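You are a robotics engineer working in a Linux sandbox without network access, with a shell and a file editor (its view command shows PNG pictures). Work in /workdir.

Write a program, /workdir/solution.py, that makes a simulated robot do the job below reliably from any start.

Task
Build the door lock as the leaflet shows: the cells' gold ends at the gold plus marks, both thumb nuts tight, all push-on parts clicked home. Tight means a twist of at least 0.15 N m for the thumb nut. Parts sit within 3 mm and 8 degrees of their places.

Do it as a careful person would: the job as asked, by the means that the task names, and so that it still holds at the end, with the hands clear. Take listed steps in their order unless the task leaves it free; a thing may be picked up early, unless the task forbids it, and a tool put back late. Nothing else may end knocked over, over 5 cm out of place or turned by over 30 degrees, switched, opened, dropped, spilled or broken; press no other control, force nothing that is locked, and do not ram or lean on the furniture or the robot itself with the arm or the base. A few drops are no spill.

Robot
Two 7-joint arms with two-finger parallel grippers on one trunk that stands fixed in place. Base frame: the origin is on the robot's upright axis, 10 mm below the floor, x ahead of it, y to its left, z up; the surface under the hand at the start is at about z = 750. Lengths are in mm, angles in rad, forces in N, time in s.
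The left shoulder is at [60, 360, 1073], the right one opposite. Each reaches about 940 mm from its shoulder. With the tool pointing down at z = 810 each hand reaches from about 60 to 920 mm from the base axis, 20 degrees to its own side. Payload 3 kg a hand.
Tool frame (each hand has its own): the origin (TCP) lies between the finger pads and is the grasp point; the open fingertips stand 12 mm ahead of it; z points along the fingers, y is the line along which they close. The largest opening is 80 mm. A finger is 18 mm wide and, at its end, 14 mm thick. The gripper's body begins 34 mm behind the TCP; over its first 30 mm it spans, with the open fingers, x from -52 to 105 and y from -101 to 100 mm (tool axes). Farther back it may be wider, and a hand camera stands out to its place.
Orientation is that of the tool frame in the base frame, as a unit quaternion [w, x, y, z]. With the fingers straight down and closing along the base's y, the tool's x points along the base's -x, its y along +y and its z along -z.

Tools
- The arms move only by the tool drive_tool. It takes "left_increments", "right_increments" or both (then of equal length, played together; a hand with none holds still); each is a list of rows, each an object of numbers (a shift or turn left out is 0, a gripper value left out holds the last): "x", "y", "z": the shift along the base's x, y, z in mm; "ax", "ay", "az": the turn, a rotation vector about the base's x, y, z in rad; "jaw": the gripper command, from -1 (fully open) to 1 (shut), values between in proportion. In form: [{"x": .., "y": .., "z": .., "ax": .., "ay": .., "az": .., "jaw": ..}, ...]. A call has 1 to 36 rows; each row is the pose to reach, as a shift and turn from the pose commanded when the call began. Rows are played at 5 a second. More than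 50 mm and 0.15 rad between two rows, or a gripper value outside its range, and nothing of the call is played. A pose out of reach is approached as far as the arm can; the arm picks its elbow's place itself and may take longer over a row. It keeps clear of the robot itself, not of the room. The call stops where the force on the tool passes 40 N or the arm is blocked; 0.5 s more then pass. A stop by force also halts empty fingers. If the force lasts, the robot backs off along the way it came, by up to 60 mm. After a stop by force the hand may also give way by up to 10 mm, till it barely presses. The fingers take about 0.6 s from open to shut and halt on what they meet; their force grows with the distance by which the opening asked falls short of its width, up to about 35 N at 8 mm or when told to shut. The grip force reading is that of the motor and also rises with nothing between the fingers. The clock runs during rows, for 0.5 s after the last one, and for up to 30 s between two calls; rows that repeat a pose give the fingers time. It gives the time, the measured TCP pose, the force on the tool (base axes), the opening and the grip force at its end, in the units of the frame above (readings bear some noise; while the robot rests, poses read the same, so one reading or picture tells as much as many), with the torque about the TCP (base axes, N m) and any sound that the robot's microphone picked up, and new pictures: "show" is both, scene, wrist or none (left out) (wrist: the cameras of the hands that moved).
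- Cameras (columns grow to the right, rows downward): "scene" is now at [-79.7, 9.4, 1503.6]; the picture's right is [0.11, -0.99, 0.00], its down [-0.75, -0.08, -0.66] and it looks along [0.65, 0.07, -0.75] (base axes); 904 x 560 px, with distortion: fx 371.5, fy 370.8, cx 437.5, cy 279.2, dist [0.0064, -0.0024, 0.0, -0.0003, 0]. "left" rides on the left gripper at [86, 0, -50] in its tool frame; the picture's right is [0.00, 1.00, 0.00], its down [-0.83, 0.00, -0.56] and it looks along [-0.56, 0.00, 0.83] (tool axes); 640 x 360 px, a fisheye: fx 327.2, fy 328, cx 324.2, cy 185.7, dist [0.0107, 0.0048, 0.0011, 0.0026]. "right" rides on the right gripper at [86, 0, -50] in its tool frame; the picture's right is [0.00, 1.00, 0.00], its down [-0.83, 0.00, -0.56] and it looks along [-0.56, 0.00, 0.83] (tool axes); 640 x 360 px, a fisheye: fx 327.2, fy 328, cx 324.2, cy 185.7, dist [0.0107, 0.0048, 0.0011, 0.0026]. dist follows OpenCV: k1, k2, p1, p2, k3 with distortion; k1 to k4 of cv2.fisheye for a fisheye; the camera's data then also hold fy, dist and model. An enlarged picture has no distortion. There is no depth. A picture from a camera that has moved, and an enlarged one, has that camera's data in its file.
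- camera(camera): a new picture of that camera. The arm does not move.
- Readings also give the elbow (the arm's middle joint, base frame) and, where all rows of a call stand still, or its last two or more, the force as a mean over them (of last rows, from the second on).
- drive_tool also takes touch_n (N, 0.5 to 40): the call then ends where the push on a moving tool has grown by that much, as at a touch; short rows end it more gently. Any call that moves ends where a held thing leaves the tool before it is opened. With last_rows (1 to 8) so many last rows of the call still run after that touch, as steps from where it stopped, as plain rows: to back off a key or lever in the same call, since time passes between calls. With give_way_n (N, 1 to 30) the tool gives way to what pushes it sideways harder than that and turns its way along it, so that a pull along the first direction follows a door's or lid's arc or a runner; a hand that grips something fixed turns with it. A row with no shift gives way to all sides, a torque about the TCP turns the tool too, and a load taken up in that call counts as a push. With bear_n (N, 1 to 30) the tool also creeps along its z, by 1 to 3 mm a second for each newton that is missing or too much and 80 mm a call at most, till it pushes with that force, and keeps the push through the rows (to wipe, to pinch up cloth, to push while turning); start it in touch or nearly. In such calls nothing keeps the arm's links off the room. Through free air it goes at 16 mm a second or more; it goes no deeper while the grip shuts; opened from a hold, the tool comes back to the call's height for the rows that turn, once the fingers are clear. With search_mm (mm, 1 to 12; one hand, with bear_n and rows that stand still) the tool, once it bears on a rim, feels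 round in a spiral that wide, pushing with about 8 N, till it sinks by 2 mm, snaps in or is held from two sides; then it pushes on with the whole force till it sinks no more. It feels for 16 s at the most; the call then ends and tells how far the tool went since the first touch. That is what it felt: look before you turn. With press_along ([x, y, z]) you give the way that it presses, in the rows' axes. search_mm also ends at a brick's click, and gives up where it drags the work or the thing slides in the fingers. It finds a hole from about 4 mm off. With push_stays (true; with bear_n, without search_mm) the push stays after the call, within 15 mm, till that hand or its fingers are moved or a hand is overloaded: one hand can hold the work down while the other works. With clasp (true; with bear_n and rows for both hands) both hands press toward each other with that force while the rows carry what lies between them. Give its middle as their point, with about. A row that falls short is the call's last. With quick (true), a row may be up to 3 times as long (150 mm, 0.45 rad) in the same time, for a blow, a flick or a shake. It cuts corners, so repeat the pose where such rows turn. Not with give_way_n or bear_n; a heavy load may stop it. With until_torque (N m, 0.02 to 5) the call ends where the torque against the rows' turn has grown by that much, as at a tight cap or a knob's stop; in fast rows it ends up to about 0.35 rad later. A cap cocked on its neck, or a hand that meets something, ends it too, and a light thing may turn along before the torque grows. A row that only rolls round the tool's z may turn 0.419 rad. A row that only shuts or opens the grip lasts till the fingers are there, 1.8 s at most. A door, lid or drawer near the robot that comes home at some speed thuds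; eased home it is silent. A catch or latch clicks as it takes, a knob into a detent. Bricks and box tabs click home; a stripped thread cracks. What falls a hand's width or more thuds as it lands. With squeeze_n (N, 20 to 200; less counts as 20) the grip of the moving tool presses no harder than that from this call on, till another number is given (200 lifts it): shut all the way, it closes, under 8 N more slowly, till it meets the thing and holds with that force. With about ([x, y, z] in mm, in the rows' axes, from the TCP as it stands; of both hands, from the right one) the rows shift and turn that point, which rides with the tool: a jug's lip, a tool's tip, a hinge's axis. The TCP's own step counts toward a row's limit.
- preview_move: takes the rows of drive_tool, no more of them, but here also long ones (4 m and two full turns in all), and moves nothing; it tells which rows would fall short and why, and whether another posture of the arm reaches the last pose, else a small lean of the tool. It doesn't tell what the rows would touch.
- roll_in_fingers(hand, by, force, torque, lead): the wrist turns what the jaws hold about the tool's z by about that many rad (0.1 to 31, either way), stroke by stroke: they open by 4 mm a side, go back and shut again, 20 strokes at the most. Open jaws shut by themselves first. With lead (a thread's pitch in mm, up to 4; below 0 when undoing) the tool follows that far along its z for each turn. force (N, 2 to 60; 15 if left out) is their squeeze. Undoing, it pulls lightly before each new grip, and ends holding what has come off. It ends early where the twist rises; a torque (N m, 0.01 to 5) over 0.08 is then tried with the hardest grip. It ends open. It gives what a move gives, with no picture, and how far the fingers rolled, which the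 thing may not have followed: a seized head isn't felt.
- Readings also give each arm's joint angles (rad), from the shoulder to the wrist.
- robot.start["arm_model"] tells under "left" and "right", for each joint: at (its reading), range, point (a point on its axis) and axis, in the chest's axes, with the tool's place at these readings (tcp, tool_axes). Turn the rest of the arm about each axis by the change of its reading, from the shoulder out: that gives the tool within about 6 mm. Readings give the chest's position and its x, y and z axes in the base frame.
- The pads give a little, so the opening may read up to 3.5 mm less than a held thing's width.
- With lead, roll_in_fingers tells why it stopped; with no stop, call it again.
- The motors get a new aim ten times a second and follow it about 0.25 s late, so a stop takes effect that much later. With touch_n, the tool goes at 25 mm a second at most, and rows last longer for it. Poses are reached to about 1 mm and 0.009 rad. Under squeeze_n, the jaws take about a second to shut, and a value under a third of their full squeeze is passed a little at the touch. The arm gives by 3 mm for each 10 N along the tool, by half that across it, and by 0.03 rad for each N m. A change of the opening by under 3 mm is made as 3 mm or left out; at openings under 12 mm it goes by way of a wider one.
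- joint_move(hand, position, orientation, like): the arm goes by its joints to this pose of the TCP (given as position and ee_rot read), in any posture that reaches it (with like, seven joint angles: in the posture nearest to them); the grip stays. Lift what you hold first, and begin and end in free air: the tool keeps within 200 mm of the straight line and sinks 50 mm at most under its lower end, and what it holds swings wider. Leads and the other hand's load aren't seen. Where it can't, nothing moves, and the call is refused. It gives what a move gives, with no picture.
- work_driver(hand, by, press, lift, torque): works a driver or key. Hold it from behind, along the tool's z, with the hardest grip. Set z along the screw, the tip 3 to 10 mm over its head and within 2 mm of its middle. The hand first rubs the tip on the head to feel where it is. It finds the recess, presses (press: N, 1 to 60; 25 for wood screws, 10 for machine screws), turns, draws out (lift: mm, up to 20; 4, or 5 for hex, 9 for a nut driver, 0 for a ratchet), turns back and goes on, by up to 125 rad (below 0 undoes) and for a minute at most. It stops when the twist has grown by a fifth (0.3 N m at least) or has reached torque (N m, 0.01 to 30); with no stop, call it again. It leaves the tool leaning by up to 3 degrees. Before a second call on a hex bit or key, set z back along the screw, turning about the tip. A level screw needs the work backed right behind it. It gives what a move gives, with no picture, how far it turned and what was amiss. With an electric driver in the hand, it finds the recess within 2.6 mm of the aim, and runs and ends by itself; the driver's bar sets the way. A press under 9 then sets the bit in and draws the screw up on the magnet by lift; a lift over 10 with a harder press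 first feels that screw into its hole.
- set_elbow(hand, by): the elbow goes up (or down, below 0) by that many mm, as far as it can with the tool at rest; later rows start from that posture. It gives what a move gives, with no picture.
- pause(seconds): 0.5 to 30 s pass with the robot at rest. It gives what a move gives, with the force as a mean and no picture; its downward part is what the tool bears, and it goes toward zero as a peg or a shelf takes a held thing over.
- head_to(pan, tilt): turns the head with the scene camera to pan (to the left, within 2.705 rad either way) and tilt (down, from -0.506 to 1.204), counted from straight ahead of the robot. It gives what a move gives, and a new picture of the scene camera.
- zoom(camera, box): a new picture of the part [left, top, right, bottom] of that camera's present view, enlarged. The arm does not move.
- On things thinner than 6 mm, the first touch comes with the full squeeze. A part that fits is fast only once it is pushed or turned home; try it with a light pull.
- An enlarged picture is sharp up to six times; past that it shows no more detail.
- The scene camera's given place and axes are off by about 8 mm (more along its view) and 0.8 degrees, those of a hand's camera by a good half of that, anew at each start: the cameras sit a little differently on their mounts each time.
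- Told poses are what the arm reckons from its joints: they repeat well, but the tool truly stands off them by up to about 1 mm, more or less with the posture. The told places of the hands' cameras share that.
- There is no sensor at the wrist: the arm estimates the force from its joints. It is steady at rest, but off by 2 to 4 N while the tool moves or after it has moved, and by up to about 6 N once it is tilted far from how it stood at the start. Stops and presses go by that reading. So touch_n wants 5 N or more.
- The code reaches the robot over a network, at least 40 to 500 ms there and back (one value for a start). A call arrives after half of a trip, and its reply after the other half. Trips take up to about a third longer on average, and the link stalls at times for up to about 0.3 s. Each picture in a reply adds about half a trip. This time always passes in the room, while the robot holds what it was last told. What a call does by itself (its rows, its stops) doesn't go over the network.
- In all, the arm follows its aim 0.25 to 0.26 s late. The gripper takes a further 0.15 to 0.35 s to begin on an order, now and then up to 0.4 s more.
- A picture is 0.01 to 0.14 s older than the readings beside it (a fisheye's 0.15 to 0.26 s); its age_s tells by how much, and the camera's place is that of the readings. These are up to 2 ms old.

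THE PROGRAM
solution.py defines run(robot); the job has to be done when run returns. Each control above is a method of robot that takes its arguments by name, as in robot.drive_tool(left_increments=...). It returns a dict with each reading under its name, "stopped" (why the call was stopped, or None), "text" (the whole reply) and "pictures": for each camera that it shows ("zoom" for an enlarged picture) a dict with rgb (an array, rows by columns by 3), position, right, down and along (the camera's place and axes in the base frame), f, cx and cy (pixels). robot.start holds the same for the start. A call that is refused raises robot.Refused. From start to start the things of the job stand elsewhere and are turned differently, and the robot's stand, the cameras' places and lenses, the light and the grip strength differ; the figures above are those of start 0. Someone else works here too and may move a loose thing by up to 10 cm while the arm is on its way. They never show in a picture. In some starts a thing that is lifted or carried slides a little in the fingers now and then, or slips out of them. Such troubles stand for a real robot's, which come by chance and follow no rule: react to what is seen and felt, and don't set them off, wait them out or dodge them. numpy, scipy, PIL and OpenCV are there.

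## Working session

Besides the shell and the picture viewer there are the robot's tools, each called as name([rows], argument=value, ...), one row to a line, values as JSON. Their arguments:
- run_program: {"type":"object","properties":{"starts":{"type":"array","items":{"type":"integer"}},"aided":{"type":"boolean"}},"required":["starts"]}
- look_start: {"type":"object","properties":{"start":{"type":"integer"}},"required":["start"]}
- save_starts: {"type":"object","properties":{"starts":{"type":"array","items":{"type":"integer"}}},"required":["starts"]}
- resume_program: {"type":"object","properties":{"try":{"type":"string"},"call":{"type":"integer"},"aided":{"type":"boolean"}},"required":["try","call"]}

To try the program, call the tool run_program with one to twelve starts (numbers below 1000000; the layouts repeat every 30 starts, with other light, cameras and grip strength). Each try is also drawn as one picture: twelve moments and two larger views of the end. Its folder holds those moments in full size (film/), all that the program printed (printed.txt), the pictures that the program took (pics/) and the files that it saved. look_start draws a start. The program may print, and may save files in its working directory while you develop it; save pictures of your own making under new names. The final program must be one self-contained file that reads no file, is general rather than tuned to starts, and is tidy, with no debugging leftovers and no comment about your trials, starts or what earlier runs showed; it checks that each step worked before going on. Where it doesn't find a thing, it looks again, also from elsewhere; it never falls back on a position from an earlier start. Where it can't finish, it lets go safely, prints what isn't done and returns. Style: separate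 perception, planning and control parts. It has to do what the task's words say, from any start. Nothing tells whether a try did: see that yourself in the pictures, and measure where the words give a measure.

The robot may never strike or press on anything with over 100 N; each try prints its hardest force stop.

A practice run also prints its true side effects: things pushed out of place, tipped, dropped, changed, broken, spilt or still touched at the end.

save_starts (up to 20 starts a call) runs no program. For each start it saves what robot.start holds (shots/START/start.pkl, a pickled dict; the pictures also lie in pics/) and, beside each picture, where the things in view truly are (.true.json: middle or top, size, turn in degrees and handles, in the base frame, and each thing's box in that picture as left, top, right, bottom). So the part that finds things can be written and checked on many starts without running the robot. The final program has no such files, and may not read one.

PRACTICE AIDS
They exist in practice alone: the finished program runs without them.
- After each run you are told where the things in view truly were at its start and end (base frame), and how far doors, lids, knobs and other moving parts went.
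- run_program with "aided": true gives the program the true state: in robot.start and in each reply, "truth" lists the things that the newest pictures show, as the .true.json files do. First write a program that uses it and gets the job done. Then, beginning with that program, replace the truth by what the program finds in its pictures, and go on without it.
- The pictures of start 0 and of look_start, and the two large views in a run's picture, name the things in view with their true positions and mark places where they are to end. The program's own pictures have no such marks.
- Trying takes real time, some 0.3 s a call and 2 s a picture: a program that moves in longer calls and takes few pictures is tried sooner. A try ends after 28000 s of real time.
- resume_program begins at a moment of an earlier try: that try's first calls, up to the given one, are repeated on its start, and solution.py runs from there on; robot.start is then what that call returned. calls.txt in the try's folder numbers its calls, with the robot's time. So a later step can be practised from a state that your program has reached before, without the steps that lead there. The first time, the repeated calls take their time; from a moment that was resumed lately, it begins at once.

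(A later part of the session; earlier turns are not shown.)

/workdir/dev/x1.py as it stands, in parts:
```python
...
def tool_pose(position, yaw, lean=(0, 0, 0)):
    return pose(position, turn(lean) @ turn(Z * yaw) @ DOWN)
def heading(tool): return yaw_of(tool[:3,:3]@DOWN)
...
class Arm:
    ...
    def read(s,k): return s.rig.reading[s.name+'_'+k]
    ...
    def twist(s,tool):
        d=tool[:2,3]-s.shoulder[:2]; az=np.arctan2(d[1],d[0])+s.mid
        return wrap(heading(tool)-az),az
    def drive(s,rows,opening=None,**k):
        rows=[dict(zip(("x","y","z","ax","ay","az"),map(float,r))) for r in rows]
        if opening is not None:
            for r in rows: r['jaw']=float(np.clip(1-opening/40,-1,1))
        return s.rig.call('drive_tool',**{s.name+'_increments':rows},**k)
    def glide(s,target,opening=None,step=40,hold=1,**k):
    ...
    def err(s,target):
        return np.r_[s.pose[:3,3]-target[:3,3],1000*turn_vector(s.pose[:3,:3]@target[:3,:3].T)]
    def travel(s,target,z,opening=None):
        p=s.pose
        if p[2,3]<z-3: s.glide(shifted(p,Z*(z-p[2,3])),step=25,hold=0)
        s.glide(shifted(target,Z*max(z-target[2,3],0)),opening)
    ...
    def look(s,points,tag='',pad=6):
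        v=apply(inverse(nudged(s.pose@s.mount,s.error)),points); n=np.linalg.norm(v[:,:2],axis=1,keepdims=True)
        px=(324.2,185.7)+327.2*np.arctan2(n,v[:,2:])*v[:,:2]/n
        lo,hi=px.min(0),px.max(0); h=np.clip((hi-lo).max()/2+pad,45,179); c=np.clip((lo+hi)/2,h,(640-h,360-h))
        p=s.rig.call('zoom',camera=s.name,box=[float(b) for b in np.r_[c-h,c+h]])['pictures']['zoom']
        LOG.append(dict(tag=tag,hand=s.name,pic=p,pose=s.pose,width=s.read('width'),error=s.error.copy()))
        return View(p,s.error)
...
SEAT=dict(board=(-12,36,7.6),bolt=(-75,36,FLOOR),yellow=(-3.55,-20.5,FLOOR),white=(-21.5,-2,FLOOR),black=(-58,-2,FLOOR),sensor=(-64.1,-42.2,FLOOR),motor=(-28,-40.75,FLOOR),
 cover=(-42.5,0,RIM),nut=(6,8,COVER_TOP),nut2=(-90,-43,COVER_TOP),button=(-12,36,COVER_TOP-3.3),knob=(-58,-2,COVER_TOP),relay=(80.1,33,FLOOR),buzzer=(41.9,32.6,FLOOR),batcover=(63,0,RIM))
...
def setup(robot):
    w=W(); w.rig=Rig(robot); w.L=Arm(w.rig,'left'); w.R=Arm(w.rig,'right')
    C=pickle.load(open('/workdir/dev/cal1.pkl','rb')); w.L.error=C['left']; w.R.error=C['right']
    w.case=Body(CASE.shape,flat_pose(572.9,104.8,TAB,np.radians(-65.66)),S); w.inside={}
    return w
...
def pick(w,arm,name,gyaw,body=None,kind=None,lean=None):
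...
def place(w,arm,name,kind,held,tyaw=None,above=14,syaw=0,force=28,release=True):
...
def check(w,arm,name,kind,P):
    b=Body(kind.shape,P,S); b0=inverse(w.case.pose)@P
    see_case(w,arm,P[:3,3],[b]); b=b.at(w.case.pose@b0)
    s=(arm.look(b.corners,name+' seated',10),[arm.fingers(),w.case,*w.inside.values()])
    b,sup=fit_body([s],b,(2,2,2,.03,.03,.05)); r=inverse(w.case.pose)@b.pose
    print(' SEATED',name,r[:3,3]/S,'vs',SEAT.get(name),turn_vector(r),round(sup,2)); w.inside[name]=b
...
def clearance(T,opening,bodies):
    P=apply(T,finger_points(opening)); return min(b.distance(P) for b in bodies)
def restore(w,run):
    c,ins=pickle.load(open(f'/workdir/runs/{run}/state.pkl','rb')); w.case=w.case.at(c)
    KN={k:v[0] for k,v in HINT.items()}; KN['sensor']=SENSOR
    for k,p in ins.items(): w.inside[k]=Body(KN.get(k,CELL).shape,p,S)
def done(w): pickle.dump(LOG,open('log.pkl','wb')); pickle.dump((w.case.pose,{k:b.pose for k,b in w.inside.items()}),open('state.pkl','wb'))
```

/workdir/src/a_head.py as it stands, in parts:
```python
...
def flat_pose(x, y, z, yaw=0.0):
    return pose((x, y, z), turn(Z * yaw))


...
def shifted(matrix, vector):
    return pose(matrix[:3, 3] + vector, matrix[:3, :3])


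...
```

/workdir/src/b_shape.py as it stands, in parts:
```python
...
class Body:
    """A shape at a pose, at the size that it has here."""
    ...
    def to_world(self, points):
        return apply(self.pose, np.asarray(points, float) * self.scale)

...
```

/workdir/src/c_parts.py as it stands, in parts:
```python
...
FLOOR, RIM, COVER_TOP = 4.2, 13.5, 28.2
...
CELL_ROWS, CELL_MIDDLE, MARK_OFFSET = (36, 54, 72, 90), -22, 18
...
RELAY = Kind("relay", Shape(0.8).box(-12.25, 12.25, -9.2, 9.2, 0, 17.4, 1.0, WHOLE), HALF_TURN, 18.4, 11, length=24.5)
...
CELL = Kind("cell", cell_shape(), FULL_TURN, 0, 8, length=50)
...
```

```bash
cd /workdir && cat dev/x1.py dev/mk.sh dev/lib.py; echo ------; cat dev/e9.py; echo -----; cat dev/e15.py; echo ----; cat dev/meas.py dev/mont.py
```

```text
import pickle
np.set_printoptions(precision=2,suppress=True,linewidth=170)
DOWN = np.diag([-1.0, 1.0, -1.0])
def tool_pose(position, yaw, lean=(0, 0, 0)):
    return pose(position, turn(lean) @ turn(Z * yaw) @ DOWN)
def heading(tool): return yaw_of(tool[:3,:3]@DOWN)
def lean_of(tool):
    return turn_vector(tool[:3,:3]@DOWN@turn(-Z*heading(tool)))
LOG=[]
class Rig:
    def __init__(s,robot): s.robot=robot; s.reading=robot.start; s.n=0
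    def call(s,control,**a):
        r=getattr(s.robot,control)(**a); s.n+=1
        if 'left_position' in r: s.reading=r
        ex=[l for l in r["text"].split("\n") if not l.startswith(("left","right","chest","head","clock"))]
        ex=[l for l in ex if not l.startswith(('truth','stopped in row'))]
        if control!='zoom' and ex: print('   #',s.n,control,' | '.join(ex)[:330])
        return r
MODEL=pickle.load(open('/workdir/shots/0/start.pkl','rb'))
class Arm:
    def __init__(s,rig,name):
        s.rig,s.name=rig,name; s.error=np.zeros(6)
        s.side=1 if name=='left' else -1
        s.shoulder=np.array([60,360*s.side,1073.]); s.mid=-0.785*s.side
        q=MODEL[name+"_ee_rot"]; T=pose(MODEL[name+"_position"],Rotation.from_quat([*q[1:],q[0]]).as_matrix())
        s.mount=inverse(T)@View(MODEL['pictures'][name]).told
    def read(s,k): return s.rig.reading[s.name+'_'+k]
    @property
    def pose(s):
        q=s.read("ee_rot"); return pose(s.read("position"),Rotation.from_quat([*q[1:],q[0]]).as_matrix())
    def twist(s,tool):
        d=tool[:2,3]-s.shoulder[:2]; az=np.arctan2(d[1],d[0])+s.mid
        return wrap(heading(tool)-az),az
    def drive(s,rows,opening=None,**k):
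        rows=[dict(zip(("x","y","z","ax","ay","az"),map(float,r))) for r in rows]
        if opening is not None:
            for r in rows: r['jaw']=float(np.clip(1-opening/40,-1,1))
        return s.rig.call('drive_tool',**{s.name+'_increments':rows},**k)
    def glide(s,target,opening=None,step=40,hold=1,**k):
        start=s.pose; y0,y1=sum(s.twist(start)),sum(s.twist(target)); l0,l1=lean_of(start),lean_of(target)
        n=int(max(norm(target[:3,3]-start[:3,3])/step,(abs(y1-y0)+norm(l1-l0))/0.14))+1
        P=[tool_pose(start[:3,3]+t*(target[:3,3]-start[:3,3]),y0+t*(y1-y0),l0+t*(l1-l0)) for t in np.arange(1,n+1)/n]
        for i in range(0,n,20):
            C=P[i:i+20]+[P[-1]]*(hold if i+20>=n else 0)
            r=s.drive([np.r_[p[:3,3]-start[:3,3],turn_vector(p[:3,:3]@start[:3,:3].T)] for p in C],opening,**k); start=C[-1]
            if r['stopped']: break
        return r
    def err(s,target):
        return np.r_[s.pose[:3,3]-target[:3,3],1000*turn_vector(s.pose[:3,:3]@target[:3,:3].T)]
    def travel(s,target,z,opening=None):
        p=s.pose
        if p[2,3]<z-3: s.glide(shifted(p,Z*(z-p[2,3])),step=25,hold=0)
        s.glide(shifted(target,Z*max(z-target[2,3],0)),opening)
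    def fingers(s): return Body(fingers_shape(s.read('width')),s.pose)
    def look(s,points,tag='',pad=6):
        v=apply(inverse(nudged(s.pose@s.mount,s.error)),points); n=np.linalg.norm(v[:,:2],axis=1,keepdims=True)
        px=(324.2,185.7)+327.2*np.arctan2(n,v[:,2:])*v[:,:2]/n
        lo,hi=px.min(0),px.max(0); h=np.clip((hi-lo).max()/2+pad,45,179); c=np.clip((lo+hi)/2,h,(640-h,360-h))
        p=s.rig.call('zoom',camera=s.name,box=[float(b) for b in np.r_[c-h,c+h]])['pictures']['zoom']
        LOG.append(dict(tag=tag,hand=s.name,pic=p,pose=s.pose,width=s.read('width'),error=s.error.copy()))
        return View(p,s.error)
    def state(s,tag): print(tag,s.rig.reading['clock'],s.pose[:3,3],s.read('ft_force'),s.read('moment'),s.read('width'),s.read('grasp_force'))
S=0.937; TAB=749.4
HINT=dict(bolt=(BOLT,708,407.4,1.321),board=(BOARD,525.1,429.2,.091),black=(BLACK_GEAR,806.5,175.7,0),white=(WHITE_GEAR,685.2,265.9,.082),yellow=(YELLOW_GEAR,789.4,269.2,.346),
 motor=(MOTOR,516.7,282.1,-2.035),sensor=(LYING_SENSOR,746.5,346.1,2.737),button=(BUTTON,701.5,-96.6,0),buzzer=(BUZZER,759.2,-364,0),knob=(KNOB,540.7,-398.6,0),nut=(NUT,523.8,-31.4,0),nut2=(NUT,404,-231,0),
 relay=(RELAY,581.8,-132.9,2.968),cover=(GEAR_COVER,787.9,-.4,-1.978),batcover=(CELL_COVER,808.6,-153.2,3.086))
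SEAT=dict(board=(-12,36,7.6),bolt=(-75,36,FLOOR),yellow=(-3.55,-20.5,FLOOR),white=(-21.5,-2,FLOOR),black=(-58,-2,FLOOR),sensor=(-64.1,-42.2,FLOOR),motor=(-28,-40.75,FLOOR),
 cover=(-42.5,0,RIM),nut=(6,8,COVER_TOP),nut2=(-90,-43,COVER_TOP),button=(-12,36,COVER_TOP-3.3),knob=(-58,-2,COVER_TOP),relay=(80.1,33,FLOOR),buzzer=(41.9,32.6,FLOOR),batcover=(63,0,RIM))
class W: pass
def setup(robot):
    w=W(); w.rig=Rig(robot); w.L=Arm(w.rig,'left'); w.R=Arm(w.rig,'right')
    C=pickle.load(open('/workdir/dev/cal1.pkl','rb')); w.L.error=C['left']; w.R.error=C['right']
    w.case=Body(CASE.shape,flat_pose(572.9,104.8,TAB,np.radians(-65.66)),S); w.inside={}
    return w
def seat(w,name,yaw=0): return w.case.pose@flat_pose(*(np.array(SEAT[name])*S),yaw)
def grip_in(kind,yaw,tips=None): return tool_pose((kind.hold[0]*S,kind.hold[1]*S,(kind.tips if tips is None else tips)*S+12),yaw)
LEVEL=(2,2,1,.002,.002,.03)
def pick(w,arm,name,gyaw,body=None,kind=None,lean=None):
    if body is None:
        kind,x,y,a=HINT[name]; body=Body(kind.shape,flat_pose(x,y,TAB,a),S)
    width=(kind.width if kind.symmetry==0 or abs(np.cos(gyaw))>.7 else kind.length)*S
    def target(body):
        T=body.pose@grip_in(kind,gyaw)
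        if kind.symmetry==0: T=tool_pose(T[:3,3],np.arctan2(*(T[:2,3]-arm.shoulder[:2])[::-1]))
        if lean is not None: T=pose(T[:3,3]+Z*2,turn(lean)@T[:3,:3])
        return T
    T=target(body); print(name,'twist',arm.twist(T))
    arm.travel(shifted(T,Z*55),TAB+85,width+24); arm.glide(shifted(T,Z*55),width+24,hold=2)
    v=arm.look(body.corners,name+' above',15); s1=(v,[arm.fingers()])
    body=search_level(v,[body],6,s1[1])[0][1]
    body,sup=fit_body([s1],body,LEVEL); T=target(body)
    arm.glide(T,step=20); e=arm.err(T)
    s2=(arm.look(body.corners,name+' at',10),[arm.fingers()])
    b2,sup2=fit_body([s1,s2],body,LEVEL); print(' found',body.position,round(sup,2),b2.position,round(sup2,2),'arm err',e)
    arm.drive([np.zeros(6)],0); arm.state(' shut')
    held=inverse(arm.pose)@b2.pose; hp=apply(held,np.array([*kind.hold,kind.tips])*S); held[1,3]-=hp[1]
    arm.glide(shifted(arm.pose,Z*(TAB+48-b2.position[2])),step=20)
    return kind,held
def in_hand(arm,kind,held,tag):
    b=Body(kind.shape,arm.pose@held,S); s=(arm.look(b.corners,tag+' held'),[arm.fingers()])
    b,sup=fit_body([s],b,(1,.3,.3,.01,.02,.02),frame=arm.pose)
    new=inverse(arm.pose)@b.pose; print(' held change',new[:3,3]-held[:3,3],turn_vector(new[:3,:3]@held[:3,:3].T)*1000,round(sup,2)); return new
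def see_case(w,arm,around,extra=()):
    pts=around+np.array(list(product((-70,70),(-70,70),(0,))))
    s=(arm.look(pts,'case'),[arm.fingers(),*extra,*w.inside.values()])
    c0=search_level(s[0],[w.case.at(w.case.pose@flat_pose(0,0,0,a)) for a in np.arange(-.03,.031,.01)],6,s[1],0.5)[0][1]
    c,sup=max((fit_body([s],c,(2,2,1,.003,.003,.01),(1,.6,.4,.3,.3)) for c in (w.case,c0)),key=lambda t:t[1]); print(' case change',c.position-w.case.position,turn_vector(c.pose[:3,:3]@w.case.pose[:3,:3].T)*1000,round(sup,2))
    move=c.pose@inverse(w.case.pose); w.case=c
    for k in w.inside: w.inside[k]=w.inside[k].at(move@w.inside[k].pose)
def place(w,arm,name,kind,held,tyaw=None,above=14,syaw=0,force=28,release=True):
    def target(held):
        P=seat(w,name,syaw)
        if kind.symmetry==0:
            T=P@inverse(held); P=P@flat_pose(0,0,0,yaw_of(w.case.pose)+tyaw-heading(T))
        return P@inverse(held)
    T=target(held); print(name,'place twist',arm.twist(T))
    top=max(TAB+48-seat(w,name)[2,3],30)
    arm.travel(shifted(T,Z*top),arm.pose[2,3])
    held=in_hand(arm,kind,held,name)
    see_case(w,arm,seat(w,name)[:3,3],[Body(kind.shape,arm.pose@held,S)])
    T=target(held); print(' lean',lean_of(T)*1000)
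    arm.glide(shifted(T,Z*(above+5)),step=15)
    arm.glide(shifted(T,Z*above),step=15); print(' err',arm.err(shifted(T,Z*above)))
    arm.drive([np.r_[0,0,-i,0,0,0] for i in np.arange(1,above+5,1.0)],touch_n=7); print(' touch err',arm.err(T))
    for f in ((12,20,force) if force else ()):
        arm.drive([np.zeros(6)]*6,bear_n=f); print(' bear',f,arm.err(T)[:3],arm.read('ft_force'))
    if not release: return T
    arm.drive([np.zeros(6)],arm.read('width')+6)
    arm.glide(shifted(T,Z*45),step=20)
    check(w,arm,name,kind,T@held)
def check(w,arm,name,kind,P):
    b=Body(kind.shape,P,S); b0=inverse(w.case.pose)@P
    see_case(w,arm,P[:3,3],[b]); b=b.at(w.case.pose@b0)
    s=(arm.look(b.corners,name+' seated',10),[arm.fingers(),w.case,*w.inside.values()])
    b,sup=fit_body([s],b,(2,2,2,.03,.03,.05)); r=inverse(w.case.pose)@b.pose
    print(' SEATED',name,r[:3,3]/S,'vs',SEAT.get(name),turn_vector(r),round(sup,2)); w.inside[name]=b
def finger_points(opening):
    pts=[]
    for z in (12,6,0,-8,-16,-26):
        out=14.2+0.27*(12-z); half=8.8+0.04*(12-z)
        for x in np.linspace(-half,half,7):
            for y in np.linspace(0,out,7): pts+= [(x,opening/2+y,z),(x,-opening/2-y,z)]
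    return np.array(pts)
def clearance(T,opening,bodies):
    P=apply(T,finger_points(opening)); return min(b.distance(P) for b in bodies)
def restore(w,run):
    c,ins=pickle.load(open(f'/workdir/runs/{run}/state.pkl','rb')); w.case=w.case.at(c)
    KN={k:v[0] for k,v in HINT.items()}; KN['sensor']=SENSOR
    for k,p in ins.items(): w.inside[k]=Body(KN.get(k,CELL).shape,p,S)
def done(w): pickle.dump(LOG,open('log.pkl','wb')); pickle.dump((w.case.pose,{k:b.pose for k,b in w.inside.items()}),open('state.pkl','wb'))
#!/bin/bash
cd /workdir; cat src/a_head.py src/b_shape.py src/c_parts.py src/d_view.py dev/x1.py dev/$1.py > solution.py
import sys,pickle,copy,glob,json
exec(''.join(open(f).read() for f in sorted(glob.glob('/workdir/src/[a-y]_*.py'))))
np.set_printoptions(precision=3,suppress=True,linewidth=170)
_m=open('/workdir/dev/meas.py').read(); exec(_m[_m.index('def overlay'):])
------
def stand(w,L):
    kind=LYING_SENSOR; body=Body(kind.shape,flat_pose(450.6,418.8,TAB,0.15),S)
    k,h=pick(w,L,'sensor',0,body,kind)
    P=flat_pose(580,420,TAB,0.15-2.6); T=P@inverse(h); print('twist',L.twist(T))
    L.travel(shifted(T,Z*8),L.pose[2,3]); L.glide(shifted(T,Z*6),step=15)
    L.drive([np.r_[0,0,-i,0,0,0] for i in np.arange(1,10,1.0)],touch_n=6); print(L.err(T))
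    L.drive([np.zeros(6)],30); L.glide(shifted(T,Z*55),step=20)
    body=Body(kind.shape,P,S); s=(L.look(body.corners,'lying',15),[L.fingers()])
    body=search_level(s[0],[body],6,s[1])[0][1]; body,sup=fit_body([s],body,LEVEL); print(body.position,yaw_of(body.pose),sup)
    th,ph=np.radians(25),np.radians(54)
    R=turn(Y*th)@turn(Z*np.pi)@DOWN
    low=R@np.array([8.8,0,12.3]); G=pose(np.array([9.5,0,1.2])-low,R); print('grip',G[:3,3],R[:,2],R[:,0])
    T=body.pose@G
    L.glide(shifted(T,Z*40),30); L.glide(shifted(T,Z*6),step=15); L.glide(T,step=5,touch_n=6); L.state('tilted'); print(L.err(T),L.read('joint angles'))
    L.look(body.corners,'tilt',30); w.rig.call('zoom',camera='scene',box=[200,200,400,325])
    L.drive([np.zeros(6)],0); L.state('shut'); h=inverse(L.pose)@body.pose
    L.glide(shifted(L.pose,Z*40),step=20); h=in_hand(L,kind,h,'lying')
    U=flat_pose(580,420,TAB,yaw_of(body.pose))@pose((0,0,0),turn(-Y*(th+ph))); 
    U=shifted(U,Z*(TAB-apply(U,[-8.7*S,0,6*S])[2]+0.9))
    T=U@inverse(h); print('place',T[:3,3],lean_of(T),L.twist(T))
    L.glide(shifted(T,Z*40)); L.glide(shifted(T,Z*6),step=15); L.state('pre'); print(L.err(shifted(T,Z*6)),L.read('joint angles'))
    L.drive([np.r_[0,0,-i,0,0,0] for i in np.arange(1,10,1.0)],touch_n=6); print(L.err(T))
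    w.rig.call('zoom',camera='scene',box=[200,200,400,325]); L.look(apply(U,kind.shape.corners*S),'standing',30)
    L.drive([np.zeros(6)],L.read('width')+5); L.drive([np.zeros(6)],30); L.look(apply(U,kind.shape.corners*S),'standing',30)
    L.glide(shifted(T,Z*50),step=15)
    p=apply(U,[-8.7*S,0,6*S]); return Body(SENSOR.shape,flat_pose(p[0],p[1],TAB),S)
def run(robot):
    w=setup(robot); L,R=w.L,w.R; restore(w,'012_start0'); del w.inside['sensor']
    try:
        b=stand(w,L)
        k,h=pick(w,L,'sensor',0,b,SENSOR); place(w,L,'sensor',k,h,tyaw=np.radians(10),above=7)

    finally: done(w)
-----
def nut_z(w,L,b):
    s=(L.look(b.corners,'nut',10),[L.fingers()])
    c=[fit_body([s],b.at(shifted(b.pose,Z*dz)),(1,1,2,.01,.01,.001)) for dz in (-1,0)]
    b,sup=max(c,key=lambda t:t[1]); print('nut at',w.case.to_own(b.position),round(sup,2)); return b
def screw(w,L,b,n):
    for k in range(n):
        az=L.twist(L.pose)[1]
        T=tool_pose(b.position+Z*14.8,az+2.3); L.glide(T,30); b=nut_z(w,L,b); T=tool_pose(b.position+Z*14.8,az+2.3); L.glide(T,hold=0)
        L.drive([np.zeros(6)],0)
        r=L.drive([np.r_[0,0,-a*.75/6.28,0,0,-a] for a in np.arange(1,13)*.385],until_torque=0.35); print(L.read('ft_force'),L.read('moment')[2],L.twist(L.pose)[0])
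        L.drive([np.zeros(6)],30)
def run(robot):
    w=setup(robot); L,R=w.L,w.R; restore(w,'014_start0')
    L.drive([np.zeros(6)])
    try:
        screw(w,L,Body(NUT.shape,flat_pose(579,102.3,777.7),S),1)
        L.glide(shifted(L.pose,Z*60)); L.glide(tool_pose((420,500,1120),0))
        R.glide(tool_pose((600,-150,900),0))
        k,h=pick(w,R,'button',0); place(w,R,'button',k,h,tyaw=np.radians(120),above=6)
        k,h=pick(w,R,'knob',0); place(w,R,'knob',k,h,tyaw=np.radians(110),above=15)
        k,h=pick(w,R,'relay',-np.pi/2); place(w,R,'relay',k,h,syaw=np.pi,above=8)
        k,h=pick(w,R,'buzzer',0); place(w,R,'buzzer',k,h,tyaw=np.radians(172),above=7)
    finally: done(w)
----
"""offline measuring: frees the numbers of a spec"""
import sys,pickle,copy
exec(open('/workdir/src/a_head.py').read()+open('/workdir/src/b_shape.py').read()+open('/workdir/src/d_view.py').read())
np.set_printoptions(precision=3,suppress=True,linewidth=170)
def overlay(view,body,blockers=(),reach=0.3,up=1):
    im=cv2.resize(view.rgb,None,fx=up,fy=up,interpolation=cv2.INTER_CUBIC).copy()
    m=match_edges(view,body,reach,blockers); px=view.project(body.to_world(m.own)); ms=m.misses(body)
    for p,w,e,s in zip(px,m.weights,ms,m.pixel_size):
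        c=(0,255,0) if w>0.1 and abs(e)<max(0.3,1.2*s) else (255,0,255)
        cv2.circle(im,tuple(np.round(((p+0.5)*up-0.5)*16).astype(int)),14,c,-1,cv2.LINE_AA,4)
    return im
def save(ims,cols,out='/tmp/a.png',size=None):
    if size: ims=[cv2.resize(i,(size,int(size*i.shape[0]/i.shape[1])),interpolation=cv2.INTER_AREA) for i in ims]
    h=max(i.shape[0] for i in ims); w=max(i.shape[1] for i in ims)
    W=np.zeros((h*((len(ims)+cols-1)//cols),w*cols,3),np.uint8)
    for k,i in enumerate(ims): W[h*(k//cols):h*(k//cols)+i.shape[0],w*(k%cols):w*(k%cols)+i.shape[1]]=i
    cv2.imwrite(out,W[...,::-1])
def refine(build,P,views,bodies,free=None,reaches=(1,0.7,0.5,0.4,0.3,0.3),pspread=1.5,groups=None,gs=(0.6,0.6,0.4,.002,.002,.004),blockers=None):
    """P: dict of params; bodies: one per view; groups: views sharing one pose change"""
    keys=free or list(P); groups=groups or list(range(len(views))); G=max(groups)+1
    blockers=blockers or [()]*len(views)
    x=np.zeros(len(keys)+6*G); spreads=np.r_[[pspread]*len(keys),np.tile(gs,G)]
    cache={}
    def shape(x):
        k=x[:len(keys)].tobytes()
        if k not in cache:
            if len(cache)>3: cache.pop(list(cache)[1])
            Q=dict(P); Q.update({a:P[a]+d for a,d in zip(keys,x)}); cache[k]=build(Q)
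        return cache[k]
    def bods(x): return [Body(shape(x),nudged(b.pose,x[len(keys)+6*g:][:6]),b.scale) for b,g in zip(bodies,groups)]
    for reach in reaches:
        cache.clear()
        M=[match_edges(v,b,reach,k) for v,b,k in zip(views,bods(x),blockers)]
        n0=len(shape(x).edges); base=None
        def f(x):
            nonlocal base
            B=bods(x)
            if len(B[0].shape.edges)!=n0: return base
            out=[]
            for m,b in zip(M,B):
                m2=copy.copy(m); m2.own=b.shape.outline(b.to_own(m.view.eye))[0][m.rows]; out.append(m2.misses(b))
            out=np.concatenate(out)
            if base is None: base=out
            else: out=np.where(np.abs(out-base)>0.05,base,out)
            return out
        x=robust_step(f,np.concatenate([m.weights for m in M]),reach,x,spreads)
    Q=dict(P); Q.update({a:P[a]+d for a,d in zip(keys,x)})
    return Q,bods(x),x[len(keys):].reshape(-1,6)
def show(Q): print(', '.join(f'{k}={v:.2f}' for k,v in Q.items()))
import sys
from PIL import Image, ImageDraw
def mont(files,cols,size=None,out='/tmp/m.png'):
    ims=[Image.open(f).convert('RGB') for f in files]
    if size: ims=[im.resize((size,int(im.height*size/im.width)),Image.LANCZOS) for im in ims]
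    w=max(i.width for i in ims);h=max(i.height for i in ims)
    W=Image.new('RGB',(w*cols,h*((len(ims)+cols-1)//cols)))
    for i,im in enumerate(ims):
        ImageDraw.Draw(im).text((3,3),files[i].split('/')[-1],fill=(255,255,0))
        W.paste(im,(w*(i%cols),h*(i//cols)))
    W.save(out)
if __name__=='__main__':
    mont(sys.argv[4:],int(sys.argv[2]),int(sys.argv[3]),sys.argv[1])
```

```bash
cd /workdir && cat runs/019_start0/printed.txt | cut -c1-220 | head -80; ls runs/019_start0 shots/0 shots/0/pics
```

```text
nut at [ 6.75  7.98 30.01] 0.92
[1.2, -1.7, 0.2] 0.06 1.2477123471826648
button twist (np.float64(-0.7850000000000001), np.float64(1.174610910906134))
 found [700.82 -96.77 749.7 ] 0.97 [701.57 -96.58 748.5 ] 0.94 arm err [-0.32  0.17 -0.38 -1.16  5.89 -3.21]
 shut 578.4 [700.6 -96.5 766.3] [0.5, 1.6, 0.6] [-0.28, 0.04, -0.01] 18.2 34.8
button place twist (np.float64(-0.5788070724121326), np.float64(1.5243826062255295))
 held change [-0.83 -0.13 -0.21] [  1.51 -19.34   0.42] 0.91
 case change [ 0.49 -0.82  0.09] [-0.93  0.12 -3.99] 0.76
 lean [-17.58  17.91   0.  ]
 err [ 0.91 -0.1  -0.63 -0.46  4.33  0.87]
 touch err [ 1.11  0.4   1.47 -0.46  4.33  0.87]
 bear 12 [1.31 0.6  1.17] [-0.9, -2.7, 13.1]
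 bear 20 [1.51 0.6  0.97] [-2.9, -3.0, 19.8]
   # 27 drive_tool heard: snap
 bear 28 [ 1.21  0.5  -0.73] [-7.0, -9.0, 28.2]
 case change [ 0.15  0.1  -0.04] [-0.57  0.79  0.63] 0.78
 SEATED button [-10.95  35.62  26.01] vs (-12, 36, 24.9) [0.01 0.   1.71] 0.98
knob twist (np.float64(-0.7850000000000001), np.float64(0.7048723632593217))
 found [ 540.4  -398.35  748.72] 1.0 [ 540.36 -398.29  748.8 ] 1.0 arm err [ 0.4  -0.05  0.1   6.   -0.24  5.61]
 shut 607.0 [ 540.7 -398.3  765.6] [1.6, 1.1, 1.6] [-0.11, 0.08, -0.05] 30.4 35.4
knob place twist (np.float64(-0.8291519686607822), np.float64(1.5968170226758698))
 held change [ 0.31 -0.69 -0.1 ] [ 4.38  6.71 -0.89] 1.0
 case change [-0.23 -0.34 -0.37] [ 0.23 -0.24  3.4 ] 0.82
 lean [11.93  2.31  0.  ]
 err [ 0.44  0.35  0.    4.4   0.01 -0.39]
 touch err [ 0.54  0.15  4.    5.16 -1.86  2.2 ]
 bear 12 [0.44 0.45 3.6 ] [-0.8, -2.1, 10.7]
 bear 20 [0.74 0.95 3.2 ] [-4.0, -5.7, 19.5]
   # 48 drive_tool heard: snap
 bear 28 [0.94 1.15 1.4 ] [-6.8, -9.3, 27.5]
 case change [0.14 0.24 0.03] [ 0.27 -0.1  -1.07] 0.82
 SEATED knob [-57.86  -1.73  30.51] vs (-58, -2, 28.2) [-0.01  0.01  1.99] 0.99
relay twist (np.float64(0.20170498658612157), np.float64(1.1954986866189818))
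 found [ 582.08 -134.86  749.79] 1.0 [ 582.24 -134.21  748.71] 1.0 arm err [ 0.22  0.17 -0.19 -4.23  4.59  0.9 ]
 shut 636.8 [ 582.4 -134.7  772.1] [0.5, 1.2, 2.0] [-0.11, -0.03, -0.03] 22.4 34.8
relay place twist (np.float64(-0.9798377754064829), np.float64(1.4073257553726624))
 held change [ 1.68 -0.14  0.34] [ 1.38 15.49 -2.44] 0.86
 case change [-0.12  0.07  1.25] [-0.31 -0.84 -1.27] 0.85
 lean [ 7.   -6.71 -0.  ]
 err [ 0.11 -0.02 -0.67 -1.83  1.68 -0.74]
 touch err [ 1.11  0.58  3.73 -1.83  1.68 -0.74]
 bear 12 [1.11 0.68 3.63] [-2.2, -2.0, 10.7]
 bear 20 [1.81 1.28 3.63] [-5.9, -4.5, 20.1]
 bear 28 [2.01 1.38 3.33] [-8.5, -5.4, 29.1]
 case change [ 0.33  0.12 -0.82] [-0.05  0.67  0.33] 0.82
 SEATED relay [80.59 31.86  5.16] vs (80.1, 33, 4.2) [-0.02 -0.01  3.13] 0.72
buzzer twist (np.float64(-0.7850000000000001), np.float64(0.7792792386101874))
 found [ 759.35 -363.98  748.86] 0.98 [ 760.28 -363.93  747.55] 0.98 arm err [-0.55  0.18  0.14 -2.01 -1.99 -0.31]
 shut 664.7 [ 758.6 -363.7  771.2] [0.4, 0.6, 1.6] [-0.04, 0.03, 0.05] 17.0 34.3
buzzer place twist (np.float64(0.39641965511184374), np.float64(1.4547512343224143))
 held change [-0.41 -0.1  -0.22] [ 0.64 -4.3   0.67] 0.88
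 case change [ 0.16  0.02 -0.39] [0.32 0.45 0.28] 0.8
 lean [-5.65 -0.94 -0.  ]
 err [-0.06 -0.16 -0.45  0.44 -2.66 -1.26]
 touch err [ 0.14  0.74  0.55  0.44 -2.66 -1.26]
 bear 12 [0.44 1.14 0.35] [-3.3, 0.1, 11.0]
 bear 20 [ 0.64  1.34 -0.05] [-6.6, -2.8, 18.8]
   # 90 drive_tool heard: snap
 bear 28 [ 0.14  1.34 -1.45] [-10.6, -6.7, 28.7]
 case change [-1.82 -0.66  0.44] [ -0.38   0.34 -15.29] 0.82
 SEATED buzzer [42.36 32.82  4.2 ] vs (41.9, 32.6, 4.2) [-0.02 -0.    3.01] 0.85
runs/019_start0:
calls.txt
film
film.png
log.pkl
pics
printed.txt
solution.py
state.pkl

shots/0:
pics
start.pkl

shots/0/pics:
000_left.json
000_left.png
000_left.true.json
000_right.json
000_right.png
000_right.true.json
000_scene.json
000_scene.png
000_scene.true.json
```

View /workdir/start0/pics/000_scene.png

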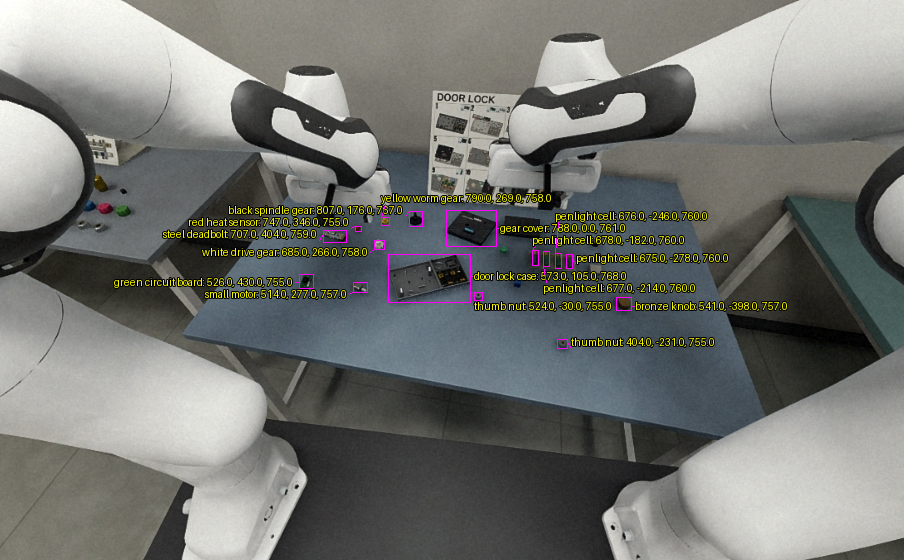

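View /workdir/runs/019_start0/film.png

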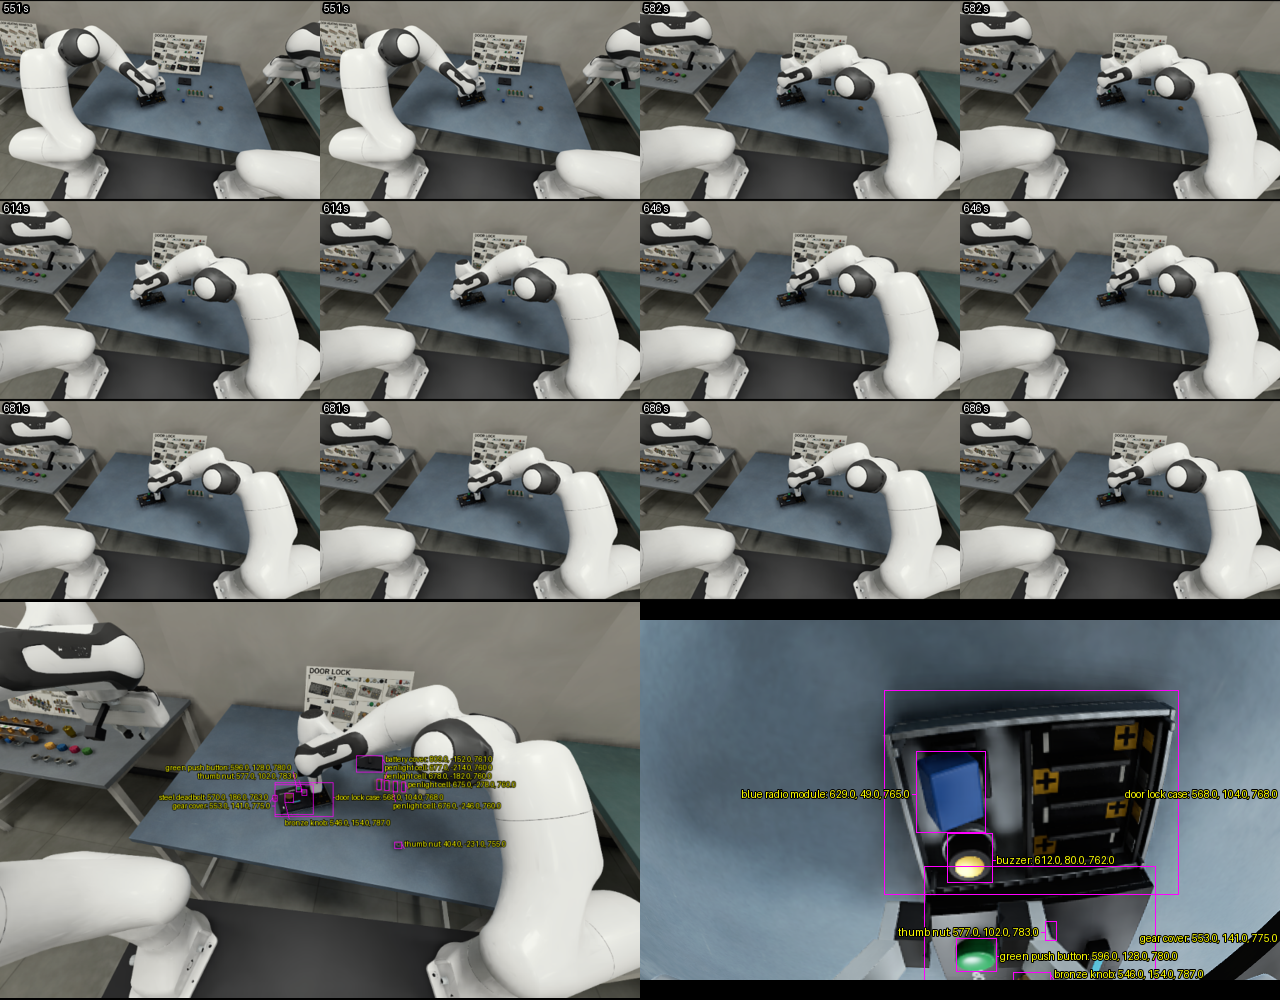

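```bash
cd /workdir && cat shots/0/pics/000_scene.true.json | head -c 5000; echo; cat shots/0/pics/000_scene.json; cat shots/0/pics/000_left.json; python -c "
import pickle
s=pickle.load(open('shots/0/start.pkl','rb'))
for k,v in s.items():
    if k!='pictures': print(k,repr(v)[:1800])
print({k:(v if k!='rgb' else v.shape) for k,v in s['pictures']['left'].items()})
"
```

```text
{"time_s": 0.0, "things": [{"name": "door lock case", "centre": [573.0, 105.0, 768.0], "size": [197.0, 108.0, 38.0], "yaw": -66.0, "tilt": 0, "foot_top_z": [749.0, 787.0], "box": [388, 254, 470, 302]}, {"name": "steel deadbolt", "centre": [707.0, 404.0, 759.0], "size": [66.0, 22.0, 18.0], "yaw": 76.0, "tilt": 0, "foot_top_z": [749.0, 768.0], "box": [323, 230, 346, 242]}, {"name": "black spindle gear", "centre": [807.0, 176.0, 767.0], "size": [40.0, 40.0, 35.0], "yaw": 141.0, "tilt": 0, "foot_top_z": [749.0, 784.0], "box": [409, 211, 422, 226]}, {"name": "white drive gear", "centre": [685.0, 266.0, 758.0], "size": [27.0, 27.0, 18.0], "yaw": -77.0, "tilt": 0, "foot_top_z": [749.0, 767.0], "box": [374, 240, 384, 249]}, {"name": "yellow worm gear", "centre": [790.0, 269.0, 758.0], "size": [20.0, 20.0, 18.0], "yaw": -149.0, "tilt": 0, "foot_top_z": [749.0, 767.0], "box": [381, 217, 389, 225]}, {"name": "green circuit board", "centre": [526.0, 430.0, 755.0], "size": [47.0, 26.0, 12.0], "yaw": 6.0, "tilt": 0, "foot_top_z": [750.0, 761.0], "box": [299, 274, 313, 288]}, {"name": "gear cover", "centre": [788.0, 0.0, 761.0], "size": [117.0, 108.0, 24.0], "yaw": -114.0, "tilt": 0, "foot_top_z": [749.0, 773.0], "box": [446, 210, 496, 246]}, {"name": "penlight cell", "centre": [678.0, -182.0, 760.0], "size": [13.0, 47.0, 13.0], "yaw": -92.0, "tilt": 11, "foot_top_z": [752.0, 768.0], "box": [532, 250, 538, 265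]}, {"name": "penlight cell", "centre": [677.0, -214.0, 760.0], "size": [13.0, 47.0, 13.0], "yaw": -92.0, "tilt": 11, "foot_top_z": [752.0, 768.0], "box": [543, 251, 549, 266]}, {"name": "penlight cell", "centre": [676.0, -246.0, 760.0], "size": [13.0, 47.0, 13.0], "yaw": -92.0, "tilt": 11, "foot_top_z": [752.0, 768.0], "box": [555, 253, 561, 268]}, {"name": "penlight cell", "centre": [675.0, -278.0, 760.0], "size": [13.0, 47.0, 13.0], "yaw": -92.0, "tilt": 11, "foot_top_z": [752.0, 768.0], "box": [566, 254, 572, 268]}, {"name": "small motor", "centre": [514.0, 277.0, 757.0], "size": [38.0, 19.0, 15.0], "yaw": -116.0, "tilt": 0, "foot_top_z": [749.0, 764.0], "box": [353, 282, 367, 292]}, {"name": "red heat sensor", "centre": [747.0, 346.0, 755.0], "size": [11.0, 11.0, 16.0], "yaw": -23.0, "tilt": 90, "foot_top_z": [749.0, 761.0], "box": [355, 226, 361, 231]}, {"name": "thumb nut", "centre": [524.0, -30.0, 755.0], "size": [21.0, 21.0, 11.0], "yaw": 90.0, "tilt": 0, "foot_top_z": [750.0, 761.0], "box": [474, 292, 482, 300]}, {"name": "thumb nut", "centre": [404.0, -231.0, 755.0], "size": [21.0, 21.0, 11.0], "yaw": -156.0, "tilt": 0, "foot_top_z": [750.0, 761.0], "box": [557, 339, 567, 348]}, {"name": "bronze knob", "centre": [541.0, -398.0, 757.0], "size": [32.0, 32.0, 15.0], "yaw": -139.0, "tilt": 0, "foot_top_z": [750.0, 765.0], "box": [616, 297, 631, 310]}]}
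{"position": [-79.7, 9.4, 1503.6], "right": [0.11, -0.9939, 0.0], "down": [-0.7494, -0.083, -0.6569], "along": [0.6529, 0.0723, -0.754], "f": 371.5, "cx": 437.5, "cy": 279.2, "fy": 370.8, "dist": [0.0064, -0.0024, 0.0, -0.0003, 0], "model": "radial", "age_s": 0.032}{"position": [424.0, 268.2, 1054.2], "right": [0.0025, 1.0, 0.0005], "down": [0.8275, -0.0023, 0.5615], "along": [0.5615, -0.001, -0.8275], "f": 327.2, "cx": 324.2, "cy": 185.7, "fy": 328.0, "dist": [0.0107, 0.0048, 0.0011, 0.0026], "model": "fisheye", "age_s": 0.193}stopped None
text 'clock: 0.0\nleft_position: [509.5, 269.2, 1004.6]\nleft_ee_rot: [-0.001, 0.0, 1.0, 0.0]\nleft_ft_force: [0.0, 0.0, 0.0]\nleft_moment: [0.0, 0.0, 0.0]\nleft_width: 80.0\nleft_grasp_force: 0.1\nleft_joint angles: [0.099, -0.178, 0.098, 2.456, 0.023, 0.866, 0.182]\nleft_elbow: [84.1, 349.0, 1399.0]\nright_position: [543.9, -118.5, 1052.9]\nright_ee_rot: [0.0, 0.001, 1.0, 0.0]\nright_ft_force: [0.0, 0.0, 0.0]\nright_moment: [0.0, 0.0, 0.0]\nright_width: 80.0\nright_grasp_force: 0.1\nright_joint angles: [0.394, -0.002, 0.068, 2.119, 0.0, 1.025, 0.464]\nright_elbow: [133.2, -323.1, 1389.1]\nchest position: [0.0, -0.1, 1073.1]\nchest axes: [[1.0, -0.0003, 0.0], [0.0003, 1.0, 0.0], [0.0, 0.0, 1.0]]\nhead pan, tilt: [0.11, 0.853]'
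clock 0.0
left_position [509.5, 269.2, 1004.6]
left_ee_rot [-0.001, 0.0, 1.0, 0.0]
left_ft_force [0.0, 0.0, 0.0]
left_moment [0.0, 0.0, 0.0]
left_width 80.0
left_grasp_force 0.1
left_joint angles [0.099, -0.178, 0.098, 2.456, 0.023, 0.866, 0.182]
left_elbow [84.1, 349.0, 1399.0]
right_position [543.9, -118.5, 1052.9]
right_ee_rot [0.0, 0.001, 1.0, 0.0]
right_ft_force [0.0, 0.0, 0.0]
right_moment [0.0, 0.0, 0.0]
right_width 80.0
right_grasp_force 0.1
right_joint angles [0.394, -0.002, 0.068, 2.119, 0.0, 1.025, 0.464]
right_elbow [133.2, -323.1, 1389.1]
chest position [0.0, -0.1, 1073.1]
chest axes [[1.0, -0.0003, 0.0], [0.0003, 1.0, 0.0], [0.0, 0.0, 1.0]]
head pan, tilt [0.11, 0.853]
arm_model {'left': {'at': [0.10018, -0.1782, 0.09791, 2.45568, 0.02251, 0.86481, 0.18186], 'range': [[-2.86234, 2.86234], [-1.72788, 1.72788], [-2.86234, 2.86234], [0.10472, 3.03687], [-2.86234, 2.86234], [-0.57596, 3.12414], [-3.64774, 2.07694]], 'point': [[60.0, 360.0, 0.0], [60.0, 360.0, 0.0], [4.3, 365.6, 311.0], [83.8, 349.5, 325.6], [423.3, 285.2, 138.7], [423.3, 285.2, 138.7], [509.7, 269.3, 31.6]], 'axis': [[0.0, 0.0, -1.0], [0.1, 0.995, 0.0], [0.1764, -0.0177, -0.9842], [0.1953, 0.9806, 0.0173], [-0.7476, 0.1374, 0.6498], [0.181, 0.9835, 0.0003], [0.0013, -0.0005, 1.0]], 'slides': [False, False, False, False, False, False, False], 'tcp': [509.6, 269.4, -68.4], 'tool_axes': [[-1.0, 0.0002, 0.0013], [0.0002, 1.0, 0.0005], [-0.0013, 0.0005, -1.0]]}, 'right': {'at': [0.39532, -0.00105, 0.06789, 2.11848, -0.00035, 1.02451, 0.46391], 'range': [[-2.86234, 2.86234], [-1.72788, 1.72788], [-2.86234, 2.86234], [0.10472, 3.03687], [-2.86234, 2.86234], [-0.57596, 3.12414], [-3.64774, 2.07694]], 'point': [[60.0, -360.0, 0.0], [60.0, -360.0, 0.0], [59.7, -360.1, 316.0], [133.5, -323.3, 316.1], [465.3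, -157.5, 187.0], [465.3, -157.5, 187.0], [544.1, -118.3, 79.9]], 'axis': [[0.0, 0.0, 1.0], [-0.385, 0.9229, 0.0], [-0.001, -0.0004, 1.0], [-0.4468, 0.8946, -0.0001], [0.7643, 0.3817, -0.5198], [-0.447, 0.8946, -0.0003], [-0.0001, -0.0004, -1.0]], 'slides': [False, False, False, False, False, False, False], 'tcp': [544.0, -118.3, -20.1], 'tool_axes': [[-1.0, 0.0006, 0.0001], [0.0006, 1.0, -0.0004], [-0.0001, -0.0004, -1.0]]}}
{'position': array([ 424. ,  268.2, 1054.2]), 'right': array([2.5e-03, 1.0e+00, 5.0e-04]), 'down': array([ 0.8275, -0.0023,  0.5615]), 'along': array([ 0.5615, -0.001 , -0.8275]), 'f': 327.2, 'cx': 324.2, 'cy': 185.7, 'fy': 328.0, 'dist': array([0.0107, 0.0048, 0.0011, 0.0026]), 'model': 'fisheye', 'age_s': 0.193, 'rgb': (360, 640, 3)}
```

```bash
cd /workdir && tail -5 runs/019_start0/calls.txt | cut -c1-200
cat > dev/e16.py <<'E'
def push(w,arm,point,yaw,forces=(12,20,28)):
    T=tool_pose(point+Z*12,yaw); print('push twist',arm.twist(T))
    arm.travel(shifted(T,Z*20),TAB+70,0); arm.glide(shifted(T,Z*8),step=15)
    arm.drive([np.r_[0,0,-i,0,0,0] for i in np.arange(1,14,1.0)],touch_n=7); print(' push touch',arm.err(T))
    for f in forces:
        arm.drive([np.zeros(6)]*6,bear_n=f); print(' bear',f,arm.err(T)[:3],arm.read('ft_force'))
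    arm.glide(shifted(T,Z*45),step=20)
def run(robot):
    w=setup(robot); L,R=w.L,w.R; restore(w,'019_start0')
    R.drive([np.zeros(6)])
    try:
        b=w.inside.pop('relay'); push(w,R,b.to_world([0,0,17.4]),heading(R.pose)); check(w,R,'relay',RELAY,b.pose)
        for i,(x,y) in enumerate([(678,-182),(677,-214),(676,-246),(675,-278)]):
            n=f'cell{i}'; SEAT[n]=(CELL_ROWS[i],CELL_MIDDLE,FLOOR+0.0)
            syaw=np.pi/2 if i%2==0 else -np.pi/2
            body=Body(CELL.shape,flat_pose(x,y,TAB+3.5,-0.03),S)
            k,h=pick(w,R,n,np.pi/2,body,CELL)
            T=place(w,R,n,k,h,syaw=syaw,above=14,force=0,release=False)
            R.look(w.case.to_world([[20,-60,0],[100,10,0]]),n+' down',10)
            print(' clearance',clearance(R.pose,R.read('width'),[w.case]))
            R.drive([np.zeros(6)],R.read('width')+6)
            R.glide(shifted(T,Z*45),step=20); check(w,R,n,k,T@h)
            b=w.inside.pop(n); push(w,R,b.to_world([0,0,14.16]),heading(R.pose)); check(w,R,n,k,T@h)
        k,h=pick(w,R,'batcover',np.pi); place(w,R,'batcover',k,h,syaw=np.pi,above=12)
    finally: done(w)
E
dev/mk.sh e16
```

```text
437 681.5 s drive_tool
438 683.5 s drive_tool
439 685.0 s drive_tool
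440 685.1 s zoom
441 685.5 s zoom
```

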